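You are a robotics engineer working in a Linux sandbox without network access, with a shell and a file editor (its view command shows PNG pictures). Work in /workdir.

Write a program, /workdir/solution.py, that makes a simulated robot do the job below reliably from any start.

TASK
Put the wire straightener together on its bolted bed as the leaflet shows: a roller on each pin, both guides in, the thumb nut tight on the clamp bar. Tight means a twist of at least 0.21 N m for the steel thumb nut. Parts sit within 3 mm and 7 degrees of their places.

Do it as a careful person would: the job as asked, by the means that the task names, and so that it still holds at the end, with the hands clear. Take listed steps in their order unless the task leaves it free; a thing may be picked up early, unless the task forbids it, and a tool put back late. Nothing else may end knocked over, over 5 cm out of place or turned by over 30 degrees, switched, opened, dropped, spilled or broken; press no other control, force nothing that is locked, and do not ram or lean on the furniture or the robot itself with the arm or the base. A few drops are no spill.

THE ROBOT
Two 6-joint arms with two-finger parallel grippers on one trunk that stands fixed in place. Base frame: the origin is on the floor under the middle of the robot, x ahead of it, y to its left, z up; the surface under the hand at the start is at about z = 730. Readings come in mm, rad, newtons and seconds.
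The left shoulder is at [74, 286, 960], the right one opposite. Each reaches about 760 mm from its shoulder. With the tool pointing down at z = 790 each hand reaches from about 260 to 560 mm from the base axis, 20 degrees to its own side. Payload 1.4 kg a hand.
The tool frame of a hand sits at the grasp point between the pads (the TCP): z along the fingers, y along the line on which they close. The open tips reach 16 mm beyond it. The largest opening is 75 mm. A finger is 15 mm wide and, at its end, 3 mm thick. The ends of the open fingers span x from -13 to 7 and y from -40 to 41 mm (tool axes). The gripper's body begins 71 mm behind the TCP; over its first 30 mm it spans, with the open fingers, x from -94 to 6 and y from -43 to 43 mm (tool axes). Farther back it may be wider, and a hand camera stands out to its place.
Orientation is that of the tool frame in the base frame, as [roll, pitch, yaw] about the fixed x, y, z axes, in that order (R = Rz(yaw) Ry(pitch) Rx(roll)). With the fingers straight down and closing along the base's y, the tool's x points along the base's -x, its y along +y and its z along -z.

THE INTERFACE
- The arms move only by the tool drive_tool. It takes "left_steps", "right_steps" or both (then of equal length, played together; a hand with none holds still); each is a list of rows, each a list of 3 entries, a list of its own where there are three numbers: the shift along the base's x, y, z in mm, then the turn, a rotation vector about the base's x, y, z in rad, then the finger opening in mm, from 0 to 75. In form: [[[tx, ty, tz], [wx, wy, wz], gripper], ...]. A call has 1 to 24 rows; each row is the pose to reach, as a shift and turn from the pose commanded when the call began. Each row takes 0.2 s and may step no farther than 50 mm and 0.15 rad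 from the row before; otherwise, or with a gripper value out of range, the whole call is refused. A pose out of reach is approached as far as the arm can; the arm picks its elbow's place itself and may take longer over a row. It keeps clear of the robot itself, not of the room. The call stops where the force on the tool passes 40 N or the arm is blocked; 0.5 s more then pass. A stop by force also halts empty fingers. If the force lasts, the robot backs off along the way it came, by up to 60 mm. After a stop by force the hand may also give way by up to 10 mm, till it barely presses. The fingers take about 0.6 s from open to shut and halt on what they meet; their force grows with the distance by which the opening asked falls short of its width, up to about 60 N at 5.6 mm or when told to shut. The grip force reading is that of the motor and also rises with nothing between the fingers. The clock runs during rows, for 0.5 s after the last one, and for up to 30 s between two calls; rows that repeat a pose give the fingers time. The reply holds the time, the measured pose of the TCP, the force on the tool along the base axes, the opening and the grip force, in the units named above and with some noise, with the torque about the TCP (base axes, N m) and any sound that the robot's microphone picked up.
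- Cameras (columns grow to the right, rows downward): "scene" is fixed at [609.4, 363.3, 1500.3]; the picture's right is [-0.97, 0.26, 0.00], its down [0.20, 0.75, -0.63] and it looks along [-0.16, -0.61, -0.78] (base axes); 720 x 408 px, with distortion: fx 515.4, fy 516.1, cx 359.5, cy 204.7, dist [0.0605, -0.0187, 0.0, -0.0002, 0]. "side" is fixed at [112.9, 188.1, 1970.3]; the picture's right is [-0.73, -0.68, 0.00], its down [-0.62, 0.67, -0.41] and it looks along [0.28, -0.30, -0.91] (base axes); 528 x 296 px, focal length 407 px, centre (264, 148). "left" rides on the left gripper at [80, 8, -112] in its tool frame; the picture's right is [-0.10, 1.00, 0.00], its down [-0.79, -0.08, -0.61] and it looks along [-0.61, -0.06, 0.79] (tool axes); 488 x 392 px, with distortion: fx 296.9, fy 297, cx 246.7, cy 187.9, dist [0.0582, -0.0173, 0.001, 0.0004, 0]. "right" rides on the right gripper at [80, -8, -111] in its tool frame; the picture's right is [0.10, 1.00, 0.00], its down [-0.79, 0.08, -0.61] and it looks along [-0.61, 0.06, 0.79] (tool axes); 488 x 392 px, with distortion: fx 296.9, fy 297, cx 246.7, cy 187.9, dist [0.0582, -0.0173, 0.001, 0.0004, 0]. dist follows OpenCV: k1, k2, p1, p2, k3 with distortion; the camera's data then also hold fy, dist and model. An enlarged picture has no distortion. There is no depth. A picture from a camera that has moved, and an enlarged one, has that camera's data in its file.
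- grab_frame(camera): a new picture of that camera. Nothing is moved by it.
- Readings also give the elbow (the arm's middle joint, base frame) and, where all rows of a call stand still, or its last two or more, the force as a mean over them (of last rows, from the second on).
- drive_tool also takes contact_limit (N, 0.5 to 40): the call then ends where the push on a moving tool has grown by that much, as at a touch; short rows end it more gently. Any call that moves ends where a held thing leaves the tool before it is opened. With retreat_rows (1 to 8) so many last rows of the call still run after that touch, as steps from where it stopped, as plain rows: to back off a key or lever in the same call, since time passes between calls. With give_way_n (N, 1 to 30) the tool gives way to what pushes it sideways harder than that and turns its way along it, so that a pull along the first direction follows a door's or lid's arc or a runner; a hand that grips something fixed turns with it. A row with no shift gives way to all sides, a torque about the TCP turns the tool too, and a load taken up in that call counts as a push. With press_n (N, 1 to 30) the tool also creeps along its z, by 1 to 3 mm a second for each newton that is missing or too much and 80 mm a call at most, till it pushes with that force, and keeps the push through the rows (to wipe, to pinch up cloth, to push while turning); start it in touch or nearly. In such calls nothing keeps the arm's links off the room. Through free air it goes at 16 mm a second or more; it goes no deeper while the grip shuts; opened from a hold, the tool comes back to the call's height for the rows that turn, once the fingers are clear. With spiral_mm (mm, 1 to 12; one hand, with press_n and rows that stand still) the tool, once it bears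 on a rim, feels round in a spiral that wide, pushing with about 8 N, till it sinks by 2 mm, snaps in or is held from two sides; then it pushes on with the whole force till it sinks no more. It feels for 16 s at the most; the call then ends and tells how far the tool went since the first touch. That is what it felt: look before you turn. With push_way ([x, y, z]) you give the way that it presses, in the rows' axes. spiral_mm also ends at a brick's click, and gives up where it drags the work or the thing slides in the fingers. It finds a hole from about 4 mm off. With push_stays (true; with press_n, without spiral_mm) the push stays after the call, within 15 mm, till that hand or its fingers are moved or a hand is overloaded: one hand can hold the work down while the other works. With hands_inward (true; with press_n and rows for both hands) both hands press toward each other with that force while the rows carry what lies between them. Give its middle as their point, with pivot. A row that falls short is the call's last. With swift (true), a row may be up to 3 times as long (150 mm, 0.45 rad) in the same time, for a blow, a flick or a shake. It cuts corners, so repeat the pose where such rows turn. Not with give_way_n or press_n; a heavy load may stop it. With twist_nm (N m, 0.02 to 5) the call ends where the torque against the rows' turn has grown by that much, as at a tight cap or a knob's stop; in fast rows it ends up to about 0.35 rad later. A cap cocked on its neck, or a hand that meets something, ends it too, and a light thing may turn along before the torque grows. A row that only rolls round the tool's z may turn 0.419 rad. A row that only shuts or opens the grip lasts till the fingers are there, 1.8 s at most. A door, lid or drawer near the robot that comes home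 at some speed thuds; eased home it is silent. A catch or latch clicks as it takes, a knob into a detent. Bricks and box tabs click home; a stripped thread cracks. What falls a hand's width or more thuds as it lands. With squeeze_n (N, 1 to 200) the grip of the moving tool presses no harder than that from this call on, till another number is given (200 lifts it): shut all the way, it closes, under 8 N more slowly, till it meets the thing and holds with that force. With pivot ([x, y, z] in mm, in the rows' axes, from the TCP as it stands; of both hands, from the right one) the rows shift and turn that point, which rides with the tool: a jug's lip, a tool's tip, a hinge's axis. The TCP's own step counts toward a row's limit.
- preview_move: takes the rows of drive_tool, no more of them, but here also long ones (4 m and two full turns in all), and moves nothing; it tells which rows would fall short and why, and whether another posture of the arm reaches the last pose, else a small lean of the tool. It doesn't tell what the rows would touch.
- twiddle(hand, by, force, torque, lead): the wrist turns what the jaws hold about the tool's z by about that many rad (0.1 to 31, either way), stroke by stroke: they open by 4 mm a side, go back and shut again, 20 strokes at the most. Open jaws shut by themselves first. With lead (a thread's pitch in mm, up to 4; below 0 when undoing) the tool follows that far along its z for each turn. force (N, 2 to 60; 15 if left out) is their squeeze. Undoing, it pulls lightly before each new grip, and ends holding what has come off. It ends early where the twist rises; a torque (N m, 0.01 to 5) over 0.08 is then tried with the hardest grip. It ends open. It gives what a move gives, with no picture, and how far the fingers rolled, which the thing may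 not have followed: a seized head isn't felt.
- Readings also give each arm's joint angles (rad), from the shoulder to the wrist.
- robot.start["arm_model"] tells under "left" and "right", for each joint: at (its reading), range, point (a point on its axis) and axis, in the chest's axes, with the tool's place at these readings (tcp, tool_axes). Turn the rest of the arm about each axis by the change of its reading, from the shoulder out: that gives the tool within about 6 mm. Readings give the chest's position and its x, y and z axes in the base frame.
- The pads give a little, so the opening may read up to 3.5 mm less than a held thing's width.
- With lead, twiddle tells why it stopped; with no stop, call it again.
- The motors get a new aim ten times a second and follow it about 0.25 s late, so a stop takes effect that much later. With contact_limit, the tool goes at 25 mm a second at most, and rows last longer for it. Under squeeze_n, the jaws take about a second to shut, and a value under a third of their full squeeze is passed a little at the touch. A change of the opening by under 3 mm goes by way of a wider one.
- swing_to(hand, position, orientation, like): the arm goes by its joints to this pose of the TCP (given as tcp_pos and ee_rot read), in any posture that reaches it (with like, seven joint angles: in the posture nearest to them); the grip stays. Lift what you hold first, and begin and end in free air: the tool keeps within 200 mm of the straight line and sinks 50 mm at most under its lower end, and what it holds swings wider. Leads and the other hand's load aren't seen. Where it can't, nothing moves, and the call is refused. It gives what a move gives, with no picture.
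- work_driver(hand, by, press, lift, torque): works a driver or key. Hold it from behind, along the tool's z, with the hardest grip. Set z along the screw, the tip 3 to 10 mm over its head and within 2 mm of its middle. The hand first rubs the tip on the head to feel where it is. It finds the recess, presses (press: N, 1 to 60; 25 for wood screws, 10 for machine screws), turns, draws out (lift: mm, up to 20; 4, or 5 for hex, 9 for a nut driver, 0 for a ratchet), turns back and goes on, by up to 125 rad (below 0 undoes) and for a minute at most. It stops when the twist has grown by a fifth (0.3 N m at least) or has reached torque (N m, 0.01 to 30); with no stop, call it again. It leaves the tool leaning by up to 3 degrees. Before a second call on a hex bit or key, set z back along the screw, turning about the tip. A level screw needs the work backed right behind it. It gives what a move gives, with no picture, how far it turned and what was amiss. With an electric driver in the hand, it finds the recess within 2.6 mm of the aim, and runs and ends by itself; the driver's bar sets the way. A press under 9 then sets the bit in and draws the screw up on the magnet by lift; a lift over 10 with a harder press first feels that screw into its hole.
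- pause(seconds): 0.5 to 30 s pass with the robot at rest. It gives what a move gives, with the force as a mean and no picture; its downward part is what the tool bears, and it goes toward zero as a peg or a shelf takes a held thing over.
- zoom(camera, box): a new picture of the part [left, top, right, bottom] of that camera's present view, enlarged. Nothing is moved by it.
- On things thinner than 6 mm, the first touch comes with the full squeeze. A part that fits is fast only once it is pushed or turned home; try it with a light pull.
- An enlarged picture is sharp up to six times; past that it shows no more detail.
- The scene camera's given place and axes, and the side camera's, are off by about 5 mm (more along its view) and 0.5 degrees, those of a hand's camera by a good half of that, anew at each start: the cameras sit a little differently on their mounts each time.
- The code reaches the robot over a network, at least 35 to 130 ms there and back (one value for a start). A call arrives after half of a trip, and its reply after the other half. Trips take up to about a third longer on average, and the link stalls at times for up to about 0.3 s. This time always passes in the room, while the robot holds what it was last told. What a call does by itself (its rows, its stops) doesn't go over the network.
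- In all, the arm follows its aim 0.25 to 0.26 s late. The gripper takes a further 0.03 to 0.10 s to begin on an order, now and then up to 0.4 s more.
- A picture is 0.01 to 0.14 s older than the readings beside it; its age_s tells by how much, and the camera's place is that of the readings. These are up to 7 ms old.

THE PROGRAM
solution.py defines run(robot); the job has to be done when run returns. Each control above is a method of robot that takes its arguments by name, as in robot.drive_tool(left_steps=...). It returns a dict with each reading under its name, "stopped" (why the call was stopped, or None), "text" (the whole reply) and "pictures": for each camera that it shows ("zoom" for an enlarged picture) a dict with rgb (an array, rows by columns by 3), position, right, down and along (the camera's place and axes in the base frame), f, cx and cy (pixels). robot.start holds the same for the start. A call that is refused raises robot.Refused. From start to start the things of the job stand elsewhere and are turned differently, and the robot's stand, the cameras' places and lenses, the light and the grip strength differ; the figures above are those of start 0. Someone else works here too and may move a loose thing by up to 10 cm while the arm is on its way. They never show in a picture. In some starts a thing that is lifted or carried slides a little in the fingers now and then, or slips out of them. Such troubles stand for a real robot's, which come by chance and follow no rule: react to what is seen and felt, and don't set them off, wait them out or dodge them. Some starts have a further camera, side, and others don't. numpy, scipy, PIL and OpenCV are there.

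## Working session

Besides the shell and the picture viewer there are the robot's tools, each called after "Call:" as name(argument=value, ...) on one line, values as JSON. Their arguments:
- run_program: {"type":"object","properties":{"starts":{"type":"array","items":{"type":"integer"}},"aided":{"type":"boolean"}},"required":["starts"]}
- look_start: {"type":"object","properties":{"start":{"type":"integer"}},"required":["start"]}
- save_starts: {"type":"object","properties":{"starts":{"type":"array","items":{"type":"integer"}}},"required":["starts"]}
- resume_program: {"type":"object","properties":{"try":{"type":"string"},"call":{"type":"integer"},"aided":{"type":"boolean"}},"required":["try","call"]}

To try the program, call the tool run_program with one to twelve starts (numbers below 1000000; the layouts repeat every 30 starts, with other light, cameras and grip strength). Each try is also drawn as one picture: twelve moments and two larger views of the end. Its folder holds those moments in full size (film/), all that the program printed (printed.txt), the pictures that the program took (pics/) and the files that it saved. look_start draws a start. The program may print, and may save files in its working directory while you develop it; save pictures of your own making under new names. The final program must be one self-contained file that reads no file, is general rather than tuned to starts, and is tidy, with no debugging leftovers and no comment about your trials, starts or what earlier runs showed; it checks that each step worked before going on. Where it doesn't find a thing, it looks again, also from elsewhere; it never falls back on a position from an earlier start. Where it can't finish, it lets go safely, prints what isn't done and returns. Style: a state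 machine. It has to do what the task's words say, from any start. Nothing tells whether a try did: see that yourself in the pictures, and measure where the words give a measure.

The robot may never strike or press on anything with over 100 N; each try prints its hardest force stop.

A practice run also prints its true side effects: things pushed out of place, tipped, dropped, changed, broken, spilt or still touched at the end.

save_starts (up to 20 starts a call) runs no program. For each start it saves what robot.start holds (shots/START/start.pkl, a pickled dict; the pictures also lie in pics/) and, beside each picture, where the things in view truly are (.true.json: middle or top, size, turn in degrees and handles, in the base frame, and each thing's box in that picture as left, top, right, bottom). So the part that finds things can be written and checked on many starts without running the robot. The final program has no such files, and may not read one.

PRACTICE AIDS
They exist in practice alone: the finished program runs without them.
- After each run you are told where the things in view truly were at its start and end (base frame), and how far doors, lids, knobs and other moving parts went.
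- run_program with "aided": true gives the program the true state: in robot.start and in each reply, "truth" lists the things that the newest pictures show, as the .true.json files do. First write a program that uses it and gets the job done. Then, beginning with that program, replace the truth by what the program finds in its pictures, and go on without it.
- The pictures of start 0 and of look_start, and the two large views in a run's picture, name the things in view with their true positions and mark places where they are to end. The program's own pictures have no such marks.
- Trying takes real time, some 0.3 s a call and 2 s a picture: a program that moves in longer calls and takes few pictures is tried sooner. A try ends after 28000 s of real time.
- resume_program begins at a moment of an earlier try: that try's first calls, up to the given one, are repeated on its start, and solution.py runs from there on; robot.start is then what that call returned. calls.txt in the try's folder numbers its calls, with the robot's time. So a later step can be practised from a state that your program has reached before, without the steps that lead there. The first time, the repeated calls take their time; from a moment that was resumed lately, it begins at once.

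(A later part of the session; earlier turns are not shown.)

View /workdir/runs/027_start3/film.png

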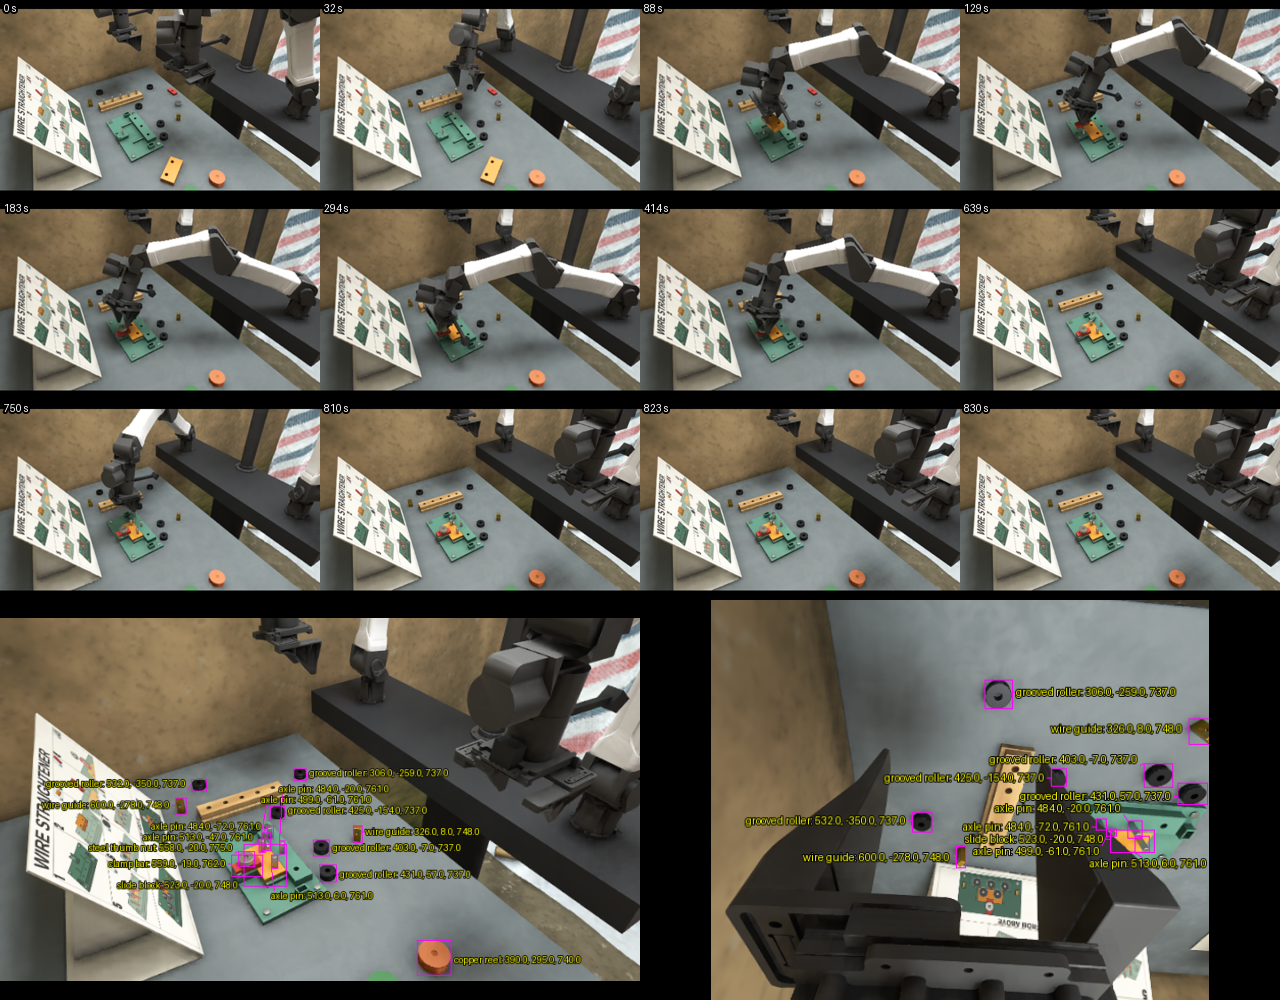

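```bash
cd /workdir && sed -n 338,546p runs/027_start3/log.txt | cut -c1-200
```

```text
 303  571.6   SEAT pin pic 304 sup 0.56 shown 0.70 [0.2 0.1 0.4 | 0.0 0.0 0.0] ev 6 True truth [-36.1  -6.6  31. ] yaw -71 tilt 0
 303  571.6 CHOOSE cpu 38
 303  571.6   PLAN pin right cost 0.1 width 10 pick (-5.8 -206.9 56.4 yaw -170 lean 10.0) place (-36.4 -51.9 57.0 yaw -147 lean 10.1) seat
 303  571.6 APPROACH cpu 41
 304  577.9   travel r (-11.1 -207.9 87.0 yaw -170 lean 10.0) miss [-2.0 -0.4 0.5 | -0.1 0.1 -0.1] F [ 3.3  1.3 -0.3] gap 18.5
 305  577.9   locate pin pic 306 score 0.62 [1.1 -0.8 -1.1 | -0.1 0.0 0.6] (-4.8 -207.8 31.3 yaw 87 lean 0.1)
 305  577.9    truth [  -5.7 -212.5   33. ] yaw -93 tilt 0
 305  577.9 GRASP cpu 41
 306  579.5   glide r (-4.7 -207.7 75.3 yaw -169 lean 10.0) miss [1.0 0.2 1.7 | -0.1 -0.4 -0.2] F [-2.9 -0.1  0.6] gap 18.5
 307  579.5   locate pin pic 308 score 0.61 [-0.1 -0.2 -0.8 | -0.1 -0.0 0.7] (-4.9 -208.0 30.5 yaw 88 lean 0.1)
 308  580.9   glide r (-4.8 -207.9 70.5 yaw -169 lean 10.0) miss [-0.4 0.5 0.8 | 0.2 -0.1 -0.1] F [-0.3  0.3  1.8] gap 18.5
 309  582.7   glide r (-4.8 -207.9 54.5 yaw -169 lean 10.0) miss [-0.3 -0.2 -1.9 | -0.1 0.1 -0.0] F [0.9 0.9 0.2] gap 18.5
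 310  583.9   fingers 0 -> 8.6 59.9 N, hand moved [0.2 -0.1 -0.0 | -0.0 -0.1 -0.1]
 311  585.9   glide r (-4.7 -207.9 72.5 yaw -169 lean 10.0) miss [-0.3 0.3 -1.4 | -0.0 0.5 -0.0] F [ 0.6  0.1 -2.4] gap 8.6
 312  587.2   glide r (-4.7 -207.9 113.0 yaw -169 lean 10.0) miss [1.6 0.1 -1.7 | -0.1 0.2 -0.0] F [ 0.8 -0.3 -2.2] gap 8.6
 312  587.2 CARRY cpu 41
 313  589.9   travel r (-36.7 -52.0 113.0 yaw -147 lean 10.0) miss [-3.5 -0.1 3.6 | -0.2 0.4 0.1] F [-1.1 -0.8  1.6] gap 8.6
 314  589.9   camera pic 315 wide False sup 0.73 shown 0.79 [-0.1 1.0 1.5 | 0.1 -0.1 0.0] sd [0.9 0.7 0.8 | 0.2 0.3 0.1]
 314  589.9 INSERT cpu 41
 315  589.9   HOLD pin pic 316 sups 0.67/9 0.54/4 0.48/-3 0.38/-1 change [0.0 0.3 0.8 | 0.3 0.8 -0.6] now (-40.0 -50.6 95.1 yaw 111 lean 1.2) truth [-41.  -58.6  96. ] yaw -71 tilt 1
 316  592.2   glide r (-36.8 -52.6 82.8 yaw -147 lean 10.8) miss [1.8 -0.1 -2.0 | -0.0 -0.1 0.0] F [-2.3 -0.8  0.4] gap 8.6
 317  592.2   camera pic 318 wide False sup 0.75 shown 0.73 [0.5 -0.5 -0.5 | -0.0 -0.0 0.0] sd [0.6 0.5 0.7 | 0.1 0.2 0.1]
 318  593.8   glide r (-36.8 -52.6 77.8 yaw -147 lean 10.8) miss [-0.0 -0.3 -2.0 | -0.0 -0.1 0.2] F [ 4.4  2.6 -1.4] gap 8.6
 319  595.2   glide r (-36.8 -52.6 72.8 yaw -147 lean 10.8) miss [1.0 0.4 -0.2 | 0.2 -0.5 0.2] F [1.7 0.6 0.8] gap 8.6
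 321  597.2   camera pic 322 wide False sup 0.75 shown 0.73 [0.6 -0.0 1.3 | 0.1 -0.1 0.0] sd [0.5 0.4 0.6 | 0.1 0.2 0.1]
 321  597.2   DEPTH pin try 0 aim [0. 0.] seen 1.5 [ 0.8 -0.5] kin 2.7 truth [-37.  -60.6  47. ] yaw -71 tilt 1
 322  599.2   glide r (-36.8 -52.6 83.8 yaw -147 lean 10.8) miss [0.2 -0.1 0.5 | -0.0 0.1 0.1] F [ 3.8  2.4 -0.3] gap 8.6
 322  599.2 INSERT cpu 41
 323  599.2   HOLD pin pic 324 sups 0.52/5 0.39/-1 0.21/-3 0.32/-1 change [-0.3 0.1 0.5 | 0.5 -0.1 -1.0] now (-36.0 -52.1 61.3 yaw 111 lean 0.7) truth [-38.  -60.6  62. ] yaw -71 tilt 0
 324  600.5   glide r (-37.0 -53.1 83.3 yaw -148 lean 10.7) miss [0.9 -1.6 -0.6 | 0.2 -0.1 -0.1] F [0.4 0.9 0.1] gap 8.6
 325  600.5   camera pic 326 wide False sup 0.74 shown 0.76 [0.0 -0.2 -0.7 | 0.0 -0.0 0.0] sd [0.6 0.5 0.7 | 0.1 0.2 0.1]
 326  602.1   glide r (-37.6 -52.6 78.3 yaw -148 lean 10.7) miss [0.1 0.6 1.0 | -0.1 -0.1 0.1] F [-0.5 -0.5  1.2] gap 8.6
 327  603.7   glide r (-37.6 -52.6 73.3 yaw -148 lean 10.7) miss [-0.3 -0.7 0.7 | 0.1 -0.0 0.0] F [-0.5  0.1  0.7] gap 8.6
 329  605.7   camera pic 330 wide False sup 0.74 shown 0.73 [0.3 0.2 1.6 | 0.3 -0.0 -0.0] sd [0.5 0.5 0.7 | 0.1 0.2 0.1]
 329  605.7   DEPTH pin try 1 aim [-0.6  0.5] seen 1.9 [-1.5  2. ] kin 3.5 truth [-40.  -57.6  47. ] yaw -72 tilt 1
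 330  607.7   glide r (-37.6 -52.6 84.3 yaw -148 lean 10.7) miss [-0.3 -0.6 -0.7 | -0.1 0.3 -0.1] F [ 1.7  1.  -1.5] gap 8.6
 330  607.7 INSERT cpu 42
 331  607.7   HOLD pin pic 332 sups 0.49/4 0.30/-4 0.44/0 0.25/-2 change [-1.5 0.4 2.5 | 0.9 2.7 -1.5] now (-35.9 -50.9 58.4 yaw 111 lean 3.2) truth [-39.  -60.6  61. ] yaw -73 tilt 1
 332  609.1   glide r (-39.2 -55.6 85.3 yaw -150 lean 13.5) miss [-0.9 0.3 -0.6 | -0.1 0.1 0.1] F [ 3.6  2.7 -0.9] gap 8.6
 333  609.1   camera pic 334 wide False sup 0.74 shown 0.75 [-0.5 -0.1 -0.7 | -0.0 0.1 0.0] sd [0.6 0.5 0.7 | 0.1 0.2 0.1]
 334  610.6   glide r (-39.2 -55.9 80.3 yaw -150 lean 13.5) miss [-0.0 1.1 1.7 | 0.0 0.0 0.1] F [-0.1 -0.9  0.5] gap 8.6
 335  612.2   glide r (-39.2 -55.9 75.3 yaw -150 lean 13.5) miss [-0.4 -0.5 -0.3 | -0.0 -0.3 0.0] F [0.3 0.1 0.6] gap 8.6
 337  614.2   camera pic 338 wide False sup 0.73 shown 0.76 [0.8 -0.0 1.7 | 0.1 -0.2 -0.0] sd [0.5 0.4 0.7 | 0.1 0.2 0.1]
 337  614.2   DEPTH pin try 2 aim [-0.  -0.4] seen 3.7 [1.4 0. ] kin 5.5 truth [-38.9 -61.6  47. ] yaw -74 tilt 4
 337  614.2 LOWER cpu 42
 338  616.2 RELEASE cpu 42
 339  617.4   fingers 16.08045636522229 -> 16.2 0.0 N, hand moved [1.1 0.7 -7.9 | 0.2 -0.3 0.0]
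 340  618.8   glide r (-38.2 -55.1 74.8 yaw -150 lean 13.7) miss [1.5 0.2 -0.9 | 0.0 -0.1 -0.1] F [ 0.5  0.5 -1.3] gap 16.2
 341  620.1   glide r (-38.2 -55.1 87.5 yaw -150 lean 13.7) miss [0.3 0.0 0.1 | -0.0 0.3 -0.0] F [ 0.5  0.7 -1.3] gap 16.2
 341  620.1 CHECK cpu 42
 342  620.1   camera pic 343 wide False sup 0.73 shown 0.76 [0.2 0.1 -0.1 | 0.0 -0.1 -0.1] sd [0.6 0.5 0.7 | 0.1 0.2 0.1]
 343  620.1   SEAT pin pic 344 sup 0.35 shown 1.00 [0.2 0.8 15.9 | -0.2 -0.2 0.0] ev -1 False truth [-25.  -49.5  35. ] yaw -56 tilt 67
 344  623.3   travel r (-95.4 -51.1 117.4 yaw 179 lean 25.0) miss [-1.6 0.4 -0.8 | 0.2 0.1 0.3] F [ 2.3  1.9 -1.4] gap 75.1
 345  623.3   camera pic 346 wide False sup 0.69 shown 0.80 [-0.5 0.4 -0.7 | 0.2 -0.0 0.2] sd [0.6 1.2 0.8 | 0.2 0.2 0.2]
 346  623.3   SEAT pin pic 347 sup 0.13 shown 0.72 [-0.0 -0.2 5.0 | -0.0 0.0 0.0] ev -6 False truth [-25.  -49.5  35. ] yaw -56 tilt 67
 347  627.5   travel r (-66.7 -102.5 117.4 yaw -121 lean 25.0) miss [-0.7 -1.5 0.3 | -0.2 0.0 -0.6] F [-1.7 -0.6  0.2] gap 75.1
 348  627.5   camera pic 349 wide False sup 0.69 shown 0.79 [-0.4 0.4 1.2 | 0.1 0.0 0.1] sd [0.8 0.5 1.0 | 0.2 0.2 0.1]
 349  627.5   SEAT pin pic 350 sup 0.13 shown 0.67 [-0.2 0.2 1.0 | -0.0 -0.0 -0.0] ev -6 False truth [-25.  -49.5  35. ] yaw -56 tilt 67
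 349  627.5   SETBACK Setback in CHECK: the pin is not in its place truth [-25.  -49.5  35. ] yaw -56 tilt 67
 349  627.5 RECOVER cpu 43
 350  629.0   fingers 75.0 -> 75.1 0.2 N, hand moved [-0.2 0.3 0.1 | 0.1 0.0 0.1]
 351  630.0   glide r (-67.2 -103.3 129.4 yaw -121 lean 24.9) miss [1.0 0.4 0.6 | 0.0 0.0 0.0] F [ 0.   0.  -0.7] gap 75.1
 352  631.1   glide r (-67.2 -103.3 129.4 yaw -121 lean 24.9) miss [-0.6 -0.3 -0.1 | -0.0 0.1 -0.1] F [ 2.2  0.9 -0.2] gap 75.1
 352  631.1 SURVEY cpu 43
 353  635.0   travel r (-259.5 -287.0 265.0 yaw -180 lean 0.0) miss [-1.0 0.9 1.0 | 0.2 -0.2 0.5] F [2.3 0.1 0.4] gap 75.1
 354  638.8   travel l (-260.7 313.0 265.0 yaw -180 lean 0.0) miss [3.2 -2.3 0.2 | -0.6 -0.3 0.0] F [1.8 0.7 1.5] gap 75.0
 360  638.8   leads pin~ 49,27,31 0.70; pin~ 7,56,24 0.59; pin~ -23,-41,31 0.47; missing pin
 360  638.8   things rac -44,-205,12 0.73; ree -131,314,9 0.68; pin -120,-200,33 0.68; rol -90,77,7 0.79; gui -194,28,18 0.78; rol -117,12,7 0.77; rol 12,-331,7 0.76; rol -215,-240,7 0.75; rol -95,-13
 360  638.8 CHOOSE cpu 58
 360  638.8 CONFIRM cpu 58
 361  656.4   travel r (-266.2 -338.8 265.0 yaw 165 lean 0.0) miss [1.5 -2.2 -0.4 | -0.2 -0.1 0.0] F [-0.5  0.4  0. ] gap 75.1
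 362  660.6   travel l (-22.8 88.4 116.5 yaw 116 lean 5.0) miss [0.8 0.2 1.9 | 0.4 -0.7 0.1] F [-5.   2.3 -1.1] gap 75.0
 364  664.9   travel l (-41.0 56.7 116.5 yaw -174 lean 5.0) miss [-0.1 1.0 -0.9 | 0.2 0.2 -0.4] F [-4.6  2.9  0.1] gap 75.0
 365  664.9   BOTH pin z 30 axis z 1.00 x 0 -> 0.13 (37.7 18.3 30.1 yaw 0 lean 0.0)
 365  664.9   BOTH pin z 21 axis z 1.00 x 0 -> 0.05 (54.6 21.2 21.0 yaw 0 lean 0.0)
 365  664.9   BOTH pin z 30 axis z 0.00 x 0 -> 0.24 (40.0 13.6 30.4 yaw 90 lean 90.0)
 365  664.9   BOTH pin z 14 axis z 0.00 x 0 -> 0.09 (42.7 16.2 14.5 yaw 90 lean 90.0)
 365  664.9   BOTH pin z 5 axis z 0.00 x 0 -> 0.00 (17.2 16.3 5.0 yaw -174 lean 90.0)
 365  664.9   BOTH pin z 28 axis z 0.97 x 0 -> 0.00 (27.3 11.0 39.8 yaw 121 lean 76.8)
 365  664.9   BOTH pin z 23 axis z -0.26 x 0 -> 0.01 (37.1 9.8 22.6 yaw 79 lean 53.2)
 365  664.9   BOTH pin z 12 axis z -0.26 x 0 -> 0.13 (63.1 5.9 12.2 yaw 41 lean 63.4)
 365  664.9   CONFIRMED
 365  664.9 CHOOSE cpu 63
 365  664.9 CONFIRM cpu 63
 366  674.6   travel l (-19.9 93.8 116.5 yaw 116 lean 5.0) miss [0.0 0.8 -1.3 | 0.2 -0.1 0.7] F [-2.1  0.2 -0.2] gap 75.0
 368  678.9   travel l (-39.7 58.7 116.5 yaw -174 lean 5.0) miss [0.8 -1.5 1.3 | -0.4 -0.3 -0.3] F [ 1.6 -1.   0.5] gap 75.0
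 369  678.9   BOTH pin z 30 axis z 1.00 x 0 -> 0.18 (20.7 40.6 30.6 yaw -0 lean 0.0)
 369  678.9   BOTH pin z 21 axis z 1.00 x 0 -> 0.13 (-6.8 51.8 20.7 yaw 0 lean 0.1)
 369  678.9   BOTH pin z 23 axis z 0.00 x 0 -> 0.58 (-0.1 53.6 20.7 yaw 90 lean 90.0)
 369  678.9   BOTH pin z 14 axis z 0.00 x 0 -> 0.06 (7.6 45.5 14.5 yaw -99 lean 90.0)
 369  678.9   BOTH pin z 5 axis z 0.00 x 0 -> 0.00 (-0.1 13.5 5.0 yaw 180 lean 90.0)
 369  678.9   CONFIRMED pin~ -0,54,21 0.58;truth [-7.1 19.5 31. ] yaw -61 tilt 0
 369  678.9 CHOOSE cpu 65
 369  678.9   PLAN pin right cost 0.2 width 10 pick (-119.6 -200.1 56.5 yaw -150 lean 10.0) place (-36.3 -51.9 57.0 yaw -177 lean 9.9) seat
 369  678.9 APPROACH cpu 67
 371  689.8   travel l (-361.0 486.0 265.0 yaw -120 lean 0.0) miss [-2.3 -1.7 1.9 | -0.7 0.6 0.1] F [1.5 0.7 1. ] gap 75.0
 372  693.2   travel r (-124.3 -202.8 87.0 yaw -150 lean 10.0) miss [-1.0 1.1 -1.4 | 0.1 0.2 -0.5] F [-0.2 -0.7  1.5] gap 18.3
 373  693.2   locate pin pic 374 score 0.65 [0.3 0.3 -1.2 | -0.0 -0.0 -0.9] (-119.5 -199.9 31.4 yaw 86 lean 0.1)
 373  693.2    truth [-118.7 -206.7   33. ] yaw -93 tilt 0
 373  693.2 GRASP cpu 67
 374  694.6   glide r (-119.4 -199.8 75.3 yaw -151 lean 10.0) miss [0.7 0.7 0.2 | 0.0 -0.1 0.4] F [-2.2 -0.7  1.5] gap 18.3
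 375  694.6   locate pin pic 376 score 0.54 [0.6 0.1 -0.4 | -0.0 0.0 0.1] (-118.9 -199.8 31.0 yaw 86 lean 0.1)
 376  696.0   glide r (-118.8 -199.5 70.9 yaw -151 lean 9.9) miss [-0.3 -0.0 -0.6 | -0.0 0.1 0.4] F [0.4 0.1 1.6] gap 18.3
 377  697.8   glide r (-118.8 -199.6 54.9 yaw -151 lean 9.9) miss [-0.7 -0.1 0.1 | -0.0 0.1 0.1] F [0.1 0.1 1.9] gap 18.3
 378  699.0   fingers 0 -> 8.1 59.8 N, hand moved [0.3 -0.2 -0.0 | -0.1 -0.1 -0.0]
 379  700.8   glide r (-118.8 -199.7 72.9 yaw -151 lean 10.0) miss [0.1 -1.4 -0.5 | -0.2 -0.0 -0.2] F [ 0.4 -0.1 -1.8] gap 8.1
 380  702.2   glide r (-118.8 -199.7 115.1 yaw -151 lean 10.0) miss [0.6 -0.0 -0.4 | -0.1 -0.1 0.0] F [ 0.3 -0.3 -2.5] gap 8.1
 380  702.2 CARRY cpu 68
 381  704.8   travel r (-36.9 -51.8 115.0 yaw -176 lean 9.7) miss [0.3 -0.2 2.5 | -0.0 0.0 0.0] F [-0.2 -0.6  0.8] gap 8.1
 382  704.8   camera pic 383 wide False sup 0.75 shown 0.79 [-0.1 1.6 0.7 | 0.3 -0.2 0.1] sd [0.7 0.9 0.7 | 0.2 0.2 0.1]
 382  704.8 INSERT cpu 68
 383  704.8   HOLD pin pic 384 sups 0.70/9 0.35/-1 0.53/4 0.41/3 change [0.4 0.3 0.6 | 0.5 1.4 -0.9] now (-36.7 -50.2 93.8 yaw 61 lean 1.3) truth [-38.  -57.6  95. ] yaw -119 tilt 1
 384  707.1   glide r (-37.2 -52.4 84.6 yaw -177 lean 11.1) miss [-1.0 -1.3 -1.3 | 0.1 0.2 -0.1] F [ 1.9  1.1 -0.7] gap 8.5
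 385  707.1   camera pic 386 wide False sup 0.74 shown 0.68 [-0.0 -0.4 -0.9 | -0.1 0.2 0.0] sd [0.5 0.7 0.6 | 0.2 0.2 0.1]
 386  708.7   glide r (-37.2 -52.4 79.6 yaw -177 lean 11.1) miss [-3.1 -0.6 -2.2 | -0.2 0.4 0.2] F [-0.3 -0.6 -0.6] gap 8.5
 387  710.0   glide r (-37.2 -52.4 74.6 yaw -177 lean 11.1) miss [-0.2 0.1 3.1 | 0.1 0.1 0.1] F [-4.3 -2.   3.2] gap 8.5
 389  712.0   camera pic 390 wide False sup 0.72 shown 0.65 [0.4 -0.3 1.9 | 0.1 -0.1 -0.0] sd [0.5 0.6 0.5 | 0.1 0.2 0.1]
 389  712.0   DEPTH pin try 0 aim [0. 0.] seen 1.5 [-7.6 -5.1] kin 3.5 truth [-44.9 -63.6  47. ] yaw -120 tilt 1
 390  714.0   glide r (-37.2 -52.4 85.6 yaw -177 lean 11.1) miss [1.1 0.8 -0.2 | 0.2 -0.2 0.0] F [ 5.   2.9 -0.3] gap 8.5
 390  714.0 INSERT cpu 68
 391  714.0   HOLD pin pic 392 sups 0.65/10 0.39/-0 0.35/-3 0.47/2 change [-0.2 -0.0 0.2 | -0.1 0.0 0.1] now (-35.1 -51.4 60.8 yaw 60 lean 0.2) truth [-36.  -59.6  62. ] yaw -120 tilt 1
 392  715.6   glide r (-37.4 -52.3 84.8 yaw -177 lean 11.1) miss [0.7 0.8 -0.6 | -0.2 -0.2 0.0] F [4.1 2.  1. ] gap 8.5
 393  715.6   camera pic 394 wide False sup 0.75 shown 0.68 [0.3 -1.0 0.1 | 0.0 -0.0 -0.1] sd [0.5 0.7 0.5 | 0.2 0.2 0.1]
 394  717.2   glide r (-36.4 -51.3 79.8 yaw -177 lean 11.1) miss [1.6 0.9 1.2 | 0.2 -0.5 -0.0] F [-1.4 -0.7  0.6] gap 8.5
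 395  718.8   glide r (-36.4 -51.3 74.8 yaw -177 lean 11.1) miss [0.2 0.2 2.8 | 0.1 -0.2 0.1] F [0.2 0.  7.5] gap 8.5
 397  720.8   camera pic 398 wide False sup 0.74 shown 0.63 [1.0 -0.6 2.4 | -0.1 -0.2 -0.1] sd [0.4 0.6 0.5 | 0.1 0.2 0.1]
 397  720.8   DEPTH pin try 1 aim [1. 1.] seen 1.7 [-6.3 -5.4] kin 4.1 truth [-43.9 -63.6  47. ] yaw -120 tilt 1
 398  722.8   glide r (-36.4 -51.3 85.8 yaw -177 lean 11.1) miss [-3.1 -2.4 -1.6 | -0.4 0.9 -0.0] F [-0.7 -0.8 -1.6] gap 8.5
 398  722.8 INSERT cpu 68
 399  722.8   HOLD pin pic 400 sups 0.69/9 0.68/9 0.38/2 0.56/5 change [0.3 0.1 -0.5 | 0.1 -0.2 -0.2] now (-39.2 -53.8 60.0 yaw 60 lean 1.1) truth [-32.  -55.6  42. ] yaw -76 tilt 19
 400  724.1   glide r (-37.0 -52.4 84.4 yaw -177 lean 10.9) miss [-2.4 -2.6 -2.2 | -0.5 0.6 0.0] F [3.8 2.1 0.1] gap 8.5
 401  724.1   camera pic 402 wide False sup 0.74 shown 0.68 [-0.1 0.2 -0.3 | -0.2 -0.0 0.1] sd [0.5 0.7 0.6 | 0.2 0.2 0.1]
 402  725.9   glide r (-35.0 -50.4 79.4 yaw -177 lean 10.9) miss [3.1 1.5 1.8 | 0.4 -0.7 -0.2] F [-1.7 -2.8  0.8] gap 8.5
 403  727.5   glide r (-35.0 -50.4 74.4 yaw -177 lean 10.9) miss [1.7 0.6 2.8 | 0.4 -0.7 -0.1] F [ 2.4  1.1 10.6] gap 8.5
 405  729.5   camera pic 406 wide False sup 0.74 shown 0.68 [1.3 0.2 4.6 | 0.2 -0.5 -0.2] sd [0.5 0.6 0.5 | 0.1 0.2 0.1]
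 405  729.5   DEPTH pin try 2 aim [2. 2.] seen -8.3 [6.2 3. ] kin -3.6 truth [-29.  -44.5  31. ] yaw -33 tilt 90
 406  731.2   glide r (-35.0 -50.4 85.4 yaw -177 lean 10.9) miss [-0.4 0.1 -3.3 | -0.0 0.0 0.3] F [ 2.3  0.6 -1.1] gap 8.5
 406  731.2 INSERT cpu 69
 407  731.2   HOLD pin pic 408 sups 0.62/7 0.35/-2 0.56/3 0.47/5 change [0.3 -0.1 -0.5 | -0.1 -0.3 0.2] now (-35.4 -50.2 58.5 yaw 60 lean 0.2) truth [-36.  -57.6  59. ] yaw -120 tilt 1
 408  732.5   glide r (-36.5 -52.3 83.9 yaw -177 lean 10.6) miss [-1.0 0.4 -1.8 | -0.2 0.3 0.0] F [ 3.7  1.4 -0.7] gap 8.5
 409  732.5   camera pic 410 wide False sup 0.73 shown 0.69 [0.5 0.1 0.1 | 0.1 -0.1 -0.1] sd [0.5 0.7 0.5 | 0.2 0.2 0.1]
 410  734.1   glide r (-35.5 -51.3 78.9 yaw -177 lean 10.6) miss [-1.0 -0.3 -0.6 | 0.0 0.1 0.1] F [-4.6 -2.8  1.6] gap 8.5
 411  735.5   glide r (-35.5 -51.3 73.9 yaw -177 lean 10.6) miss [-0.7 -1.3 3.2 | -0.2 0.1 -0.0] F [-1.9 -2.1  6.8] gap 8.5
 413  737.5   camera pic 414 wide False sup 0.73 shown 0.66 [1.0 -0.8 4.5 | 0.1 -0.4 -0.1] sd [0.5 0.6 0.5 | 0.2 0.2 0.1]
 413  737.5   DEPTH pin try 3 aim [1. 1.] seen -7.9 [ 0.9 -1.5] kin -3.4 truth [-37.  -60.6  56. ] yaw -120 tilt 1
 414  739.3   glide r (-35.5 -51.3 84.9 yaw -177 lean 10.6) miss [2.8 1.8 2.4 | 0.4 -0.4 0.1] F [1.7 0.5 0.2] gap 8.5
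 414  739.3 INSERT cpu 69
 415  739.3   HOLD pin pic 416 sups 0.66/8 0.52/5 0.66/8 0.40/-0 change [0.6 -0.1 -1.1 | -0.0 -0.6 -0.0] now (-33.3 -49.4 64.5 yaw 60 lean 1.1) truth [-33.  -56.6  65. ] yaw -120 tilt 1
 416  740.7   glide r (-35.4 -52.1 82.9 yaw -177 lean 10.0) miss [0.5 -0.9 -1.1 | -0.1 -0.1 -0.2] F [0.7 0.9 0.5] gap 8.5
 417  740.7   camera pic 418 wide False sup 0.74 shown 0.67 [0.2 0.0 1.2 | -0.0 -0.1 -0.1] sd [0.5 0.7 0.5 | 0.2 0.2 0.1]
 418  742.4   glide r (-34.8 -50.1 77.9 yaw -177 lean 10.0) miss [1.7 0.7 1.5 | 0.0 -0.2 -0.1] F [-2.1 -2.1  3.9] gap 8.5
 419  744.0   glide r (-34.8 -50.1 72.9 yaw -177 lean 10.0) miss [1.0 0.5 4.4 | 0.1 -0.2 0.2] F [-3.3 -2.5 11.7] gap 8.5
 421  746.0   camera pic 422 wide False sup 0.73 shown 0.69 [1.7 0.4 5.2 | 0.4 -0.5 0.0] sd [0.5 0.6 0.5 | 0.2 0.2 0.1]
 421  746.0   DEPTH pin try 4 aim [0.6 2. ] seen -9.5 [1.8 2.9] kin -4.2 truth [-35.  -56.6  56. ] yaw -120 tilt 1
 422  747.6   glide r (-34.8 -50.1 83.9 yaw -177 lean 10.0) miss [0.9 0.5 0.5 | 0.1 -0.2 -0.2] F [-4.1 -3.3 -0.3] gap 8.5
 422  747.6 INSERT cpu 69
 423  747.6   HOLD pin pic 424 sups 0.63/8 0.39/-0 0.40/2 0.49/1 change [-0.0 0.0 0.1 | 0.1 0.2 -0.1] now (-34.7 -49.5 61.2 yaw 60 lean 0.1) truth [-35.  -56.6  61. ] yaw -120 tilt 0
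 424  748.9   glide r (-35.5 -52.2 83.0 yaw -177 lean 10.2) miss [-1.9 -0.6 -3.0 | -0.2 0.3 -0.2] F [2.4 1.2 1.4] gap 8.5
 425  748.9   camera pic 426 wide False sup 0.74 shown 0.67 [-0.3 0.0 -0.6 | 0.0 0.1 0.0] sd [0.5 0.7 0.5 | 0.2 0.2 0.1]
 426  750.5   glide r (-35.9 -51.2 78.0 yaw -177 lean 10.2) miss [-1.5 -2.8 -0.7 | -0.8 0.3 0.0] F [3.7 0.9 7.7] gap 8.5
 427  752.1   glide r (-35.9 -51.2 73.0 yaw -177 lean 10.2) miss [-2.6 -2.7 2.7 | -0.6 0.2 0.0] F [ 1.  -0.8 10.8] gap 8.5
 429  754.1   camera pic 430 wide False sup 0.73 shown 0.62 [1.0 -2.1 3.0 | -0.1 -0.3 -0.1] sd [0.5 0.6 0.6 | 0.2 0.2 0.1]
 429  754.1   DEPTH pin try 5 aim [-0.3  1. ] seen 0.1 [-6.5 -6.9] kin 3.2 truth [-42.9 -65.6  47. ] yaw -120 tilt 2
 430  756.1   glide r (-35.9 -51.2 84.0 yaw -177 lean 10.2) miss [-1.5 0.1 -3.6 | 0.1 0.3 0.1] F [ 4.   1.8 -0.9] gap 8.5
 430  756.1 INSERT cpu 69
 431  756.1   HOLD pin pic 432 sups 0.60/8 0.25/-3 0.35/-2 0.42/-2 change [-0.7 0.1 1.2 | 0.2 0.6 -0.1] now (-37.4 -50.9 56.3 yaw 60 lean 0.9) truth [-38.  -59.6  57. ] yaw -120 tilt 0
 432  757.4   glide r (-36.7 -52.5 84.1 yaw -178 lean 10.7) miss [1.3 1.1 -3.7 | 0.2 -0.1 -0.1] F [ 4.2  2.6 -0.6] gap 8.5
 433  757.4   camera pic 434 wide False sup 0.74 shown 0.66 [-0.0 -0.6 -0.5 | -0.0 0.0 0.0] sd [0.5 0.7 0.5 | 0.2 0.2 0.1]
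 434  758.8   glide r (-36.0 -50.5 79.1 yaw -178 lean 10.7) miss [0.7 2.4 0.5 | 0.3 -0.2 -0.0] F [-4.7 -2.9 -0.8] gap 8.5
 435  760.4   glide r (-36.0 -50.5 74.1 yaw -178 lean 10.7) miss [0.6 0.3 3.1 | 0.2 -0.2 -0.1] F [ 1.9  2.  10.4] gap 8.5
 437  762.4   camera pic 438 wide False sup 0.74 shown 0.69 [0.5 1.3 4.9 | 0.3 -0.4 0.1] sd [0.5 0.6 0.5 | 0.1 0.2 0.1]
 437  762.4   DEPTH pin try 6 aim [0.7 2. ] seen -8.3 [2.7 4.1] kin -3.3 truth [-35.  -54.6  56. ] yaw -120 tilt 2
 438  764.1   glide r (-36.0 -50.5 85.1 yaw -178 lean 10.7) miss [0.8 0.7 -1.7 | 0.3 -0.2 0.1] F [-1.6 -0.3 -0.8] gap 8.5
 438  764.1 INSERT cpu 70
 439  764.1   HOLD pin pic 440 sups 0.60/7 0.37/-1 0.43/1 0.50/3 change [0.3 -0.0 -0.6 | 0.1 -0.4 -0.1] now (-35.6 -49.2 59.6 yaw 60 lean 0.5) truth [-37.  -55.6  61. ] yaw -119 tilt 1
 440  765.5   glide r (-36.1 -52.4 83.6 yaw -178 lean 10.4) miss [2.2 0.9 1.3 | 0.2 -0.1 -0.0] F [-4.6 -1.9  0.4] gap 8.5
 441  765.5   camera pic 442 wide False sup 0.74 shown 0.70 [0.2 0.5 1.5 | -0.0 -0.2 0.0] sd [0.5 0.7 0.5 | 0.2 0.2 0.1]
 442  767.5   glide r (-36.4 -51.4 78.6 yaw -178 lean 10.4) miss [-3.0 -0.5 -0.4 | -0.2 0.5 -0.2] F [0.2 0.5 2.4] gap 8.5
 443  769.0   glide r (-36.4 -51.4 73.6 yaw -178 lean 10.4) miss [-5.8 -2.4 -0.5 | -0.6 1.5 -0.0] F [-1.3  0.6  2.4] gap 8.5
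 445  771.0   camera pic 446 wide False sup 0.74 shown 0.66 [-0.2 0.9 1.9 | 0.3 -0.0 -0.0] sd [0.4 0.7 0.5 | 0.1 0.2 0.1]
 445  771.0   DEPTH pin try 7 aim [-0.3  1. ] seen 0.6 [-7.9 -1.8] kin 2.5 truth [-45.  -60.6  47. ] yaw -120 tilt 1
 446  773.0   glide r (-36.4 -51.4 84.6 yaw -178 lean 10.4) miss [2.7 1.7 -1.5 | 0.4 -0.5 -0.1] F [ 0.5 -0.5 -1.4] gap 8.5
 446  773.0 INSERT cpu 70
 447  773.0   HOLD pin pic 448 sups 0.63/8 0.34/-1 0.54/2 0.45/2 change [-0.1 -0.1 0.2 | -0.4 0.3 0.6] now (-34.3 -49.4 59.4 yaw 59 lean 0.8) truth [-36.  -55.6  59. ] yaw -120 tilt 1
 448  774.4   glide r (-36.4 -52.2 83.8 yaw -177 lean 10.7) miss [-1.2 -0.6 -2.1 | -0.1 0.2 -0.2] F [ 3.8  2.  -0.7] gap 8.5
 449  774.4   camera pic 450 wide False sup 0.75 shown 0.66 [-0.2 -0.1 -1.5 | 0.1 0.2 -0.1] sd [0.5 0.7 0.5 | 0.1 0.2 0.1]
 450  776.0   glide r (-35.8 -50.1 78.8 yaw -177 lean 10.7) miss [2.9 1.9 1.5 | 0.4 -0.8 -0.1] F [-2.3 -1.4  0.6] gap 8.5
 451  777.5   glide r (-35.8 -50.1 73.8 yaw -177 lean 10.7) miss [-0.1 0.8 -1.0 | 0.3 -0.2 0.1] F [0.8 0.6 0.6] gap 8.5
 453  779.5   camera pic 454 wide False sup 0.75 shown 0.64 [0.4 0.1 2.5 | 0.1 -0.3 0.1] sd [0.4 0.6 0.5 | 0.1 0.2 0.1]
 453  779.5   DEPTH pin try 8 aim [0.7 2. ] seen 0.8 [1.6 1.9] kin 3.4 truth [-36.  -56.6  47. ] yaw -119 tilt 1
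 454  781.5   glide r (-35.8 -50.1 84.8 yaw -177 lean 10.7) miss [1.0 0.6 0.1 | 0.2 -0.1 -0.0] F [ 4.8  2.8 -0.7] gap 8.5
 454  781.5 INSERT cpu 70
 455  781.5   HOLD pin pic 456 sups 0.65/8 0.37/-2 0.30/-4 0.28/-4 change [-0.1 0.0 0.1 | 0.1 0.1 -0.1] now (-34.5 -49.4 61.2 yaw 60 lean 0.0) truth [-36.  -56.6  62. ] yaw -119 tilt 1
 456  782.8   glide r (-36.6 -52.2 83.9 yaw -177 lean 10.8) miss [-0.1 -0.9 -1.4 | -0.0 0.1 -0.2] F [ 4.8  2.5 -0.6] gap 8.5
 457  782.8   camera pic 458 wide False sup 0.75 shown 0.67 [-0.5 0.2 -0.1 | -0.1 0.0 0.0] sd [0.5 0.6 0.5 | 0.1 0.2 0.1]
 458  784.4   glide r (-36.9 -51.0 78.9 yaw -177 lean 10.8) miss [0.0 0.6 0.8 | 0.1 -0.1 0.1] F [-2.3 -0.8  0.7] gap 8.5
 459  786.0   glide r (-36.9 -51.0 73.9 yaw -177 lean 10.8) miss [-0.2 -0.4 -0.2 | -0.0 -0.1 0.1] F [-1.4 -0.8  0.1] gap 8.5
 461  788.0   camera pic 462 wide False sup 0.74 shown 0.63 [0.7 -0.3 1.6 | -0.0 -0.2 0.1] sd [0.4 0.6 0.5 | 0.1 0.2 0.1]
 461  788.0   DEPTH pin try 9 aim [-0.4  1.2] seen 5.4 [1.  0.6] kin 7.0 truth [-37.  -58.6  42. ] yaw -119 tilt 1
 461  788.0 LOWER cpu 70
 462  790.0 RELEASE cpu 70
 463  791.1   fingers 16.088175934966728 -> 16.6 0.0 N, hand moved [1.8 1.1 -0.3 | 0.2 -0.4 0.0]
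 464  792.6   glide r (-34.4 -50.4 73.5 yaw -177 lean 11.1) miss [0.4 0.2 -0.9 | -0.0 -0.0 -0.0] F [ 0.8  1.2 -1.7] gap 16.6
 465  794.0   glide r (-34.4 -50.4 87.0 yaw -177 lean 11.1) miss [0.3 -0.6 -0.0 | -0.0 -0.0 -0.1] F [ 1.1 -0.5 -1. ] gap 16.6
 465  794.0 CHECK cpu 70
 466  794.0   camera pic 467 wide False sup 0.73 shown 0.71 [0.0 0.0 -0.1 | -0.0 -0.0 0.0] sd [0.5 0.7 0.6 | 0.2 0.2 0.1]
 467  794.0   SEAT pin pic 468 sup 0.59 shown 0.70 [-0.6 0.3 0.6 | 0.0 -0.0 -0.0] ev 7 True truth [-36.  -58.6  31. ] yaw -119 tilt 0
 467  794.0 CHOOSE cpu 71
 467  794.0   SETBACK Setback in CHOOSE: no pin can be brought to its place truth [-36.  -58.6  31. ] yaw -119 tilt 0
```

```bash
cd /workdir && grep -n "SETBACK\|PLAN\|DEPTH\|STOPPED\|TEXT" runs/027_start6/log.txt | cut -c1-200 | awk 'NR<=75'
```

```text
33:  35   57.1   PLAN slide block left cost 19.8 width 44 pick (76.5 259.0 26.1 yaw -123 lean 50.0) place (-168.8 180.3 26.1 yaw -165 lean 50.0) STOPOVER
56:  52  105.9   PLAN slide block right cost 8.1 width 44 pick (-176.5 178.3 26.1 yaw -165 lean 50.0) place (2.9 -6.8 44.1 yaw -90 lean 50.0) seat
80:  72  141.3   DEPTH block try 0 aim [0. 0.] seen 7.7 [ 0.2 -1.2] kin 7.4 truth [-9.2 -0.6 26. ] yaw -90 tilt 0
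108:  96  176.3   PLAN clamp bar right cost 4.4 width 22 pick (-223.3 64.6 20.1 yaw 141 lean 40.0) place (32.8 -0.0 48.1 yaw 180 lean 40.0) seat
131: 114  202.0   DEPTH bar try 0 aim [0. 0.] seen 7.5 [-0.   1.1] kin 7.6 truth [25.8  1.1 50. ] yaw 90 tilt 0
134: 116  204.9   DEPTH bar try 0 aim [0. 0.] seen 25.6 [0.7 0.7] kin 25.8 truth [26.8  0.1 32. ] yaw 90 tilt 1
143: 122  211.7   PLAN thumb nut right cost 1.9 width 29 pick (-243.8 -111.2 21.2 yaw -150 lean 35.0) place (34.2 -2.2 72.1 yaw -150 lean 34.9) seat
166: 140  237.3   DEPTH nut try 0 aim [0. 0.] seen -0.4 [3.7 1.7] kin 0.7 truth [29.8  2.1 60. ] yaw -123 tilt 1
175: 148  245.8   DEPTH nut try 1 aim [-1.  -0.9] seen 4.8 [ 0.1 -0.5] kin 6.1 truth [25.8  0.1 55. ] yaw -123 tilt 0
261: 247  508.1   SETBACK Setback in TIGHTEN: the fingers missed the thumb nut truth [25.8  0.1 46. ] yaw 158 tilt 0
262: 247  508.1   PLAN thumb nut right cost 0.0 width 30 pick (31.9 -3.0 59.6 yaw -154 lean 50.0) place (31.9 -3.0 58.6 yaw -154 lean 50.0) seat
305: 294  589.4   PLAN thumb nut right cost 0.0 width 30 pick (32.6 -2.6 59.2 yaw -154 lean 45.0) place (32.6 -2.6 59.2 yaw -154 lean 45.0) seat
307: 294  589.4   PLAN pin right cost 1.2 width 10 pick (-139.3 -176.3 57.0 yaw -170 lean 30.0) place (-9.9 23.7 57.3 yaw -140 lean 30.0) seat
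331: 312  615.3   DEPTH pin try 0 aim [0. 0.] seen 6.6 [1.1 0.2] kin 7.1 truth [-18.   26.5  40. ] yaw -80 tilt 0
341: 318  622.7   PLAN pin right cost 0.6 width 10 pick (-67.2 -202.6 57.3 yaw -170 lean 25.0) place (-9.3 -27.8 57.4 yaw -150 lean 25.0) seat
365: 336  648.1   DEPTH pin try 0 aim [0. 0.] seen 7.6 [ 0.2 -0.4] kin 7.6 truth [-19.4 -26.5  39. ] yaw -90 tilt 0
375: 342  654.4   PLAN pin right cost 0.5 width 10 pick (-102.8 -189.3 57.2 yaw -170 lean 25.0) place (-38.7 -1.3 57.4 yaw -150 lean 24.9) seat
401: 363  683.2   DEPTH pin try 0 aim [0. 0.] seen 7.5 [-0.1 -0.2] kin 7.6 truth [-48.2   0.7  39. ] yaw -89 tilt 0
411: 369  690.7   PLAN pin right cost 0.2 width 10 pick (5.1 -228.9 57.4 yaw -170 lean 20.0) place (-37.9 -52.8 57.4 yaw -150 lean 19.9) seat
435: 388  716.9   DEPTH pin try 0 aim [0. 0.] seen 7.1 [0.5 0.1] kin 7.2 truth [-48.6 -51.3  40. ] yaw -87 tilt 0
445: 394  723.0   PLAN pin right cost 0.9 width 10 pick (-32.4 -216.0 57.2 yaw -170 lean 30.0) place (-39.2 49.7 57.3 yaw -140 lean 30.0) seat
468: 412  747.3   DEPTH pin try 0 aim [0. 0.] seen 8.6 [-0.1  0.4] kin 8.6 truth [-48.8  52.7  39. ] yaw -80 tilt 0
478: 418  754.3   PLAN roller right cost 1.2 width 32 pick (-65.4 -294.7 20.8 yaw 180 lean 30.0) place (-10.5 23.8 60.8 yaw -150 lean 30.0) seat
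502: 436  780.1   DEPTH roller try 0 aim [0. 0.] seen 5.2 [ 0.4 -0.3] kin 7.3 truth [-18.   25.5  54. ] yaw 37 tilt 1
512: 442  786.0   PLAN roller right cost 0.6 width 32 pick (-208.0 -230.0 20.9 yaw -170 lean 25.0) place (-9.7 -27.8 60.9 yaw -150 lean 25.0) seat
536: 460  812.2   DEPTH roller try 0 aim [0. 0.] seen 9.7 [-0.5 -0.7] kin 9.7 truth [-19.4 -27.5  49. ] yaw 75 tilt 0
546: 466  818.4   PLAN roller right cost 0.7 width 32 pick (-263.5 -344.6 20.8 yaw 150 lean 25.0) place (-38.8 -1.3 60.9 yaw -150 lean 25.0) seat
552: 469  825.6   TEXT right hand out of reach, approached as far as the arm can: row 3 (row 3: the arm would meet the robot's body; short by 11.0 mm and 0.0 rad)
553: 469  825.6   SETBACK Setback in GRASP: the right arm falls short truth [-275.8 -343.6    7. ] yaw -101 tilt 0
572: 487  872.2   PLAN roller right cost 1.1 width 32 pick (-264.5 -345.9 20.4 yaw 120 lean 25.0) place (-39.1 -0.0 60.9 yaw -180 lean 25.0) seat
585: 496  891.5   STOPPED stopped in row 19 (right hand): the held thing left the tool; the commanded pose is now the measured one
586: 496  891.5   SETBACK Setback in CARRY: stopped in row 19 (right hand): the held thing left the tool; the commanded pose is now the measured one truth [-19.4 -26.5  33. ] yaw 76 tilt 0
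608: 514  938.4   PLAN roller right cost 1.5 width 32 pick (-32.5 -142.3 20.1 yaw -110 lean 25.0) place (-37.8 -2.3 60.9 yaw -120 lean 25.0) seat
631: 531  963.5   DEPTH roller try 0 aim [0. 0.] seen 0.1 [ 0.8 -0.6] kin 2.7 truth [-47.2  -0.3  59. ] yaw -5 tilt 179
641: 539  972.6   DEPTH roller try 1 aim [-0.7  0.3] seen 6.9 [-0.1 -0.1] kin 7.1 truth [-48.2   0.7  52. ] yaw -5 tilt 180
651: 545  978.5   PLAN roller right cost 1.9 width 32 pick (103.0 -231.9 20.5 yaw 180 lean 35.0) place (-40.3 -54.2 60.6 yaw -150 lean 35.0) seat
675: 563 1003.6   DEPTH roller try 0 aim [0. 0.] seen 7.4 [ 0.9 -0.3] kin 7.3 truth [-47.6 -51.3  51. ] yaw -35 tilt 0
685: 569 1009.2   PLAN roller right cost 3.7 width 32 pick (109.5 -88.5 19.7 yaw -150 lean 45.0) place (-42.1 49.9 59.7 yaw -160 lean 45.0) seat
709: 587 1032.8   DEPTH roller try 0 aim [0. 0.] seen 7.3 [0.3 0.5] kin 8.1 truth [-48.8  52.7  52. ] yaw 169 tilt 0
719: 593 1039.0   PLAN guide right cost 0.4 width 10 pick (-142.7 25.6 39.1 yaw -151 lean 20.0) place (-23.2 -99.0 51.3 yaw 180 lean 20.0) seat
741: 610 1061.2   DEPTH guide try 0 aim [0. 0.] seen 0.5 [-1.7  0.1] kin 2.0 truth [-37.  -98.4  44. ] yaw 89 tilt 1
750: 618 1070.2   DEPTH guide try 1 aim [ 1.1 -0. ] seen 6.6 [0.8 0.1] kin 8.2 truth [-34.  -98.4  38. ] yaw 89 tilt 1
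760: 624 1076.3   PLAN guide left cost 15.5 width 16 pick (120.8 38.5 36.6 yaw 141 lean 55.0) place (-145.3 5.3 36.7 yaw 135 lean 55.0) STOPOVER
780: 639 1106.3   PLAN guide left cost 3.9 width 10 pick (116.1 34.1 34.7 yaw 168 lean 56.0) place (-148.1 7.6 34.3 yaw 137 lean 56.1) STOPOVER
785: 641 1108.6   PLAN guide left cost 0.0 width 10 pick (113.3 34.8 33.3 yaw 169 lean 67.4) place (113.3 34.8 33.3 yaw 169 lean 67.4) STOPOVER
790: 644 1114.6   STOPPED stopped in row 8 (left hand): the force on the tool passed its limit at 46 N (the readings are from after the stop); the commanded pose is now the measured one
791: 644 1114.6   SETBACK Setback in SET_DOWN: stopped in row 8 (left hand): the force on the tool passed its limit at 46 N (the readings are from after the stop); the commanded pose is now the measur
794: 645 1116.9   PLAN guide left cost 0.0 width 10 pick (114.1 34.5 33.6 yaw 170 lean 67.6) place (114.1 34.5 33.6 yaw 170 lean 67.6) STOPOVER
799: 648 1121.2   STOPPED stopped in row 8 (left hand): the force on the tool passed its limit at 45 N (the readings are from after the stop); the commanded pose is now the measured one
800: 648 1121.2   SETBACK Setback in SET_DOWN: stopped in row 8 (left hand): the force on the tool passed its limit at 45 N (the readings are from after the stop); the commanded pose is now the measur
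803: 649 1123.4   PLAN guide left cost 0.0 width 10 pick (113.2 34.8 33.3 yaw 169 lean 67.4) place (113.2 34.8 33.3 yaw 169 lean 67.4) STOPOVER
808: 652 1127.7   STOPPED stopped in row 7 (left hand): the force on the tool passed its limit at 44 N (the readings are from after the stop); the commanded pose is now the measured one
809: 652 1127.7   SETBACK Setback in SET_DOWN: stopped in row 7 (left hand): the force on the tool passed its limit at 44 N (the readings are from after the stop); the commanded pose is now the measur
812: 653 1129.9   PLAN guide left cost 0.0 width 10 pick (113.1 34.8 33.3 yaw 170 lean 67.4) place (113.1 34.8 33.3 yaw 170 lean 67.4) STOPOVER
817: 656 1134.2   STOPPED stopped in row 7 (left hand): the force on the tool passed its limit at 47 N (the readings are from after the stop); the commanded pose is now the measured one
818: 656 1134.2   SETBACK Setback in SET_DOWN: stopped in row 7 (left hand): the force on the tool passed its limit at 47 N (the readings are from after the stop); the commanded pose is now the measur
821: 657 1136.5   PLAN guide left cost 0.0 width 10 pick (113.1 34.8 33.3 yaw 170 lean 67.4) place (113.1 34.8 33.3 yaw 170 lean 67.4) STOPOVER
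826: 660 1140.2   STOPPED stopped in row 7 (left hand): the force on the tool passed its limit at 45 N (the readings are from after the stop); the commanded pose is now the measured one
827: 660 1140.2   SETBACK Setback in SET_DOWN: stopped in row 7 (left hand): the force on the tool passed its limit at 45 N (the readings are from after the stop); the commanded pose is now the measur
830: 661 1142.4   PLAN guide left cost 0.0 width 10 pick (113.1 34.8 33.3 yaw 170 lean 67.4) place (113.1 34.8 33.3 yaw 170 lean 67.4) STOPOVER
835: 664 1146.5   STOPPED stopped in row 7 (left hand): the force on the tool passed its limit at 46 N (the readings are from after the stop); the commanded pose is now the measured one
836: 664 1146.5   SETBACK Setback in SET_DOWN: stopped in row 7 (left hand): the force on the tool passed its limit at 46 N (the readings are from after the stop); the commanded pose is now the measur
839: 665 1148.8   PLAN guide left cost 0.0 width 10 pick (113.1 34.8 33.3 yaw 170 lean 67.4) place (113.1 34.8 33.3 yaw 170 lean 67.4) STOPOVER
844: 668 1153.1   STOPPED stopped in row 8 (left hand): the force on the tool passed its limit at 44 N (the readings are from after the stop); the commanded pose is now the measured one
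845: 668 1153.1   SETBACK Setback in SET_DOWN: stopped in row 8 (left hand): the force on the tool passed its limit at 44 N (the readings are from after the stop); the commanded pose is now the measur
848: 669 1155.3   PLAN guide left cost 0.0 width 10 pick (113.1 34.9 33.3 yaw 170 lean 67.4) place (113.1 34.9 33.3 yaw 170 lean 67.4) STOPOVER
853: 672 1159.6   STOPPED stopped in row 7 (left hand): the force on the tool passed its limit at 47 N (the readings are from after the stop); the commanded pose is now the measured one
854: 672 1159.6   SETBACK Setback in SET_DOWN: stopped in row 7 (left hand): the force on the tool passed its limit at 47 N (the readings are from after the stop); the commanded pose is now the measur
857: 673 1161.9   PLAN guide left cost 0.0 width 10 pick (113.1 34.9 33.3 yaw 170 lean 67.4) place (113.1 34.9 33.3 yaw 170 lean 67.4) STOPOVER
862: 676 1165.6   STOPPED stopped in row 7 (left hand): the force on the tool passed its limit at 47 N (the readings are from after the stop); the commanded pose is now the measured one
863: 676 1165.6   SETBACK Setback in SET_DOWN: stopped in row 7 (left hand): the force on the tool passed its limit at 47 N (the readings are from after the stop); the commanded pose is now the measur
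866: 677 1167.9   PLAN guide left cost 0.0 width 10 pick (113.1 34.8 33.3 yaw 170 lean 67.4) place (113.1 34.8 33.3 yaw 170 lean 67.4) STOPOVER
871: 680 1172.3   STOPPED stopped in row 7 (left hand): the force on the tool passed its limit at 45 N (the readings are from after the stop); the commanded pose is now the measured one
872: 680 1172.3   SETBACK Setback in SET_DOWN: stopped in row 7 (left hand): the force on the tool passed its limit at 45 N (the readings are from after the stop); the commanded pose is now the measur
875: 681 1174.6   PLAN guide left cost 0.0 width 10 pick (113.1 34.8 33.3 yaw 170 lean 67.4) place (113.1 34.8 33.3 yaw 170 lean 67.4) STOPOVER
```

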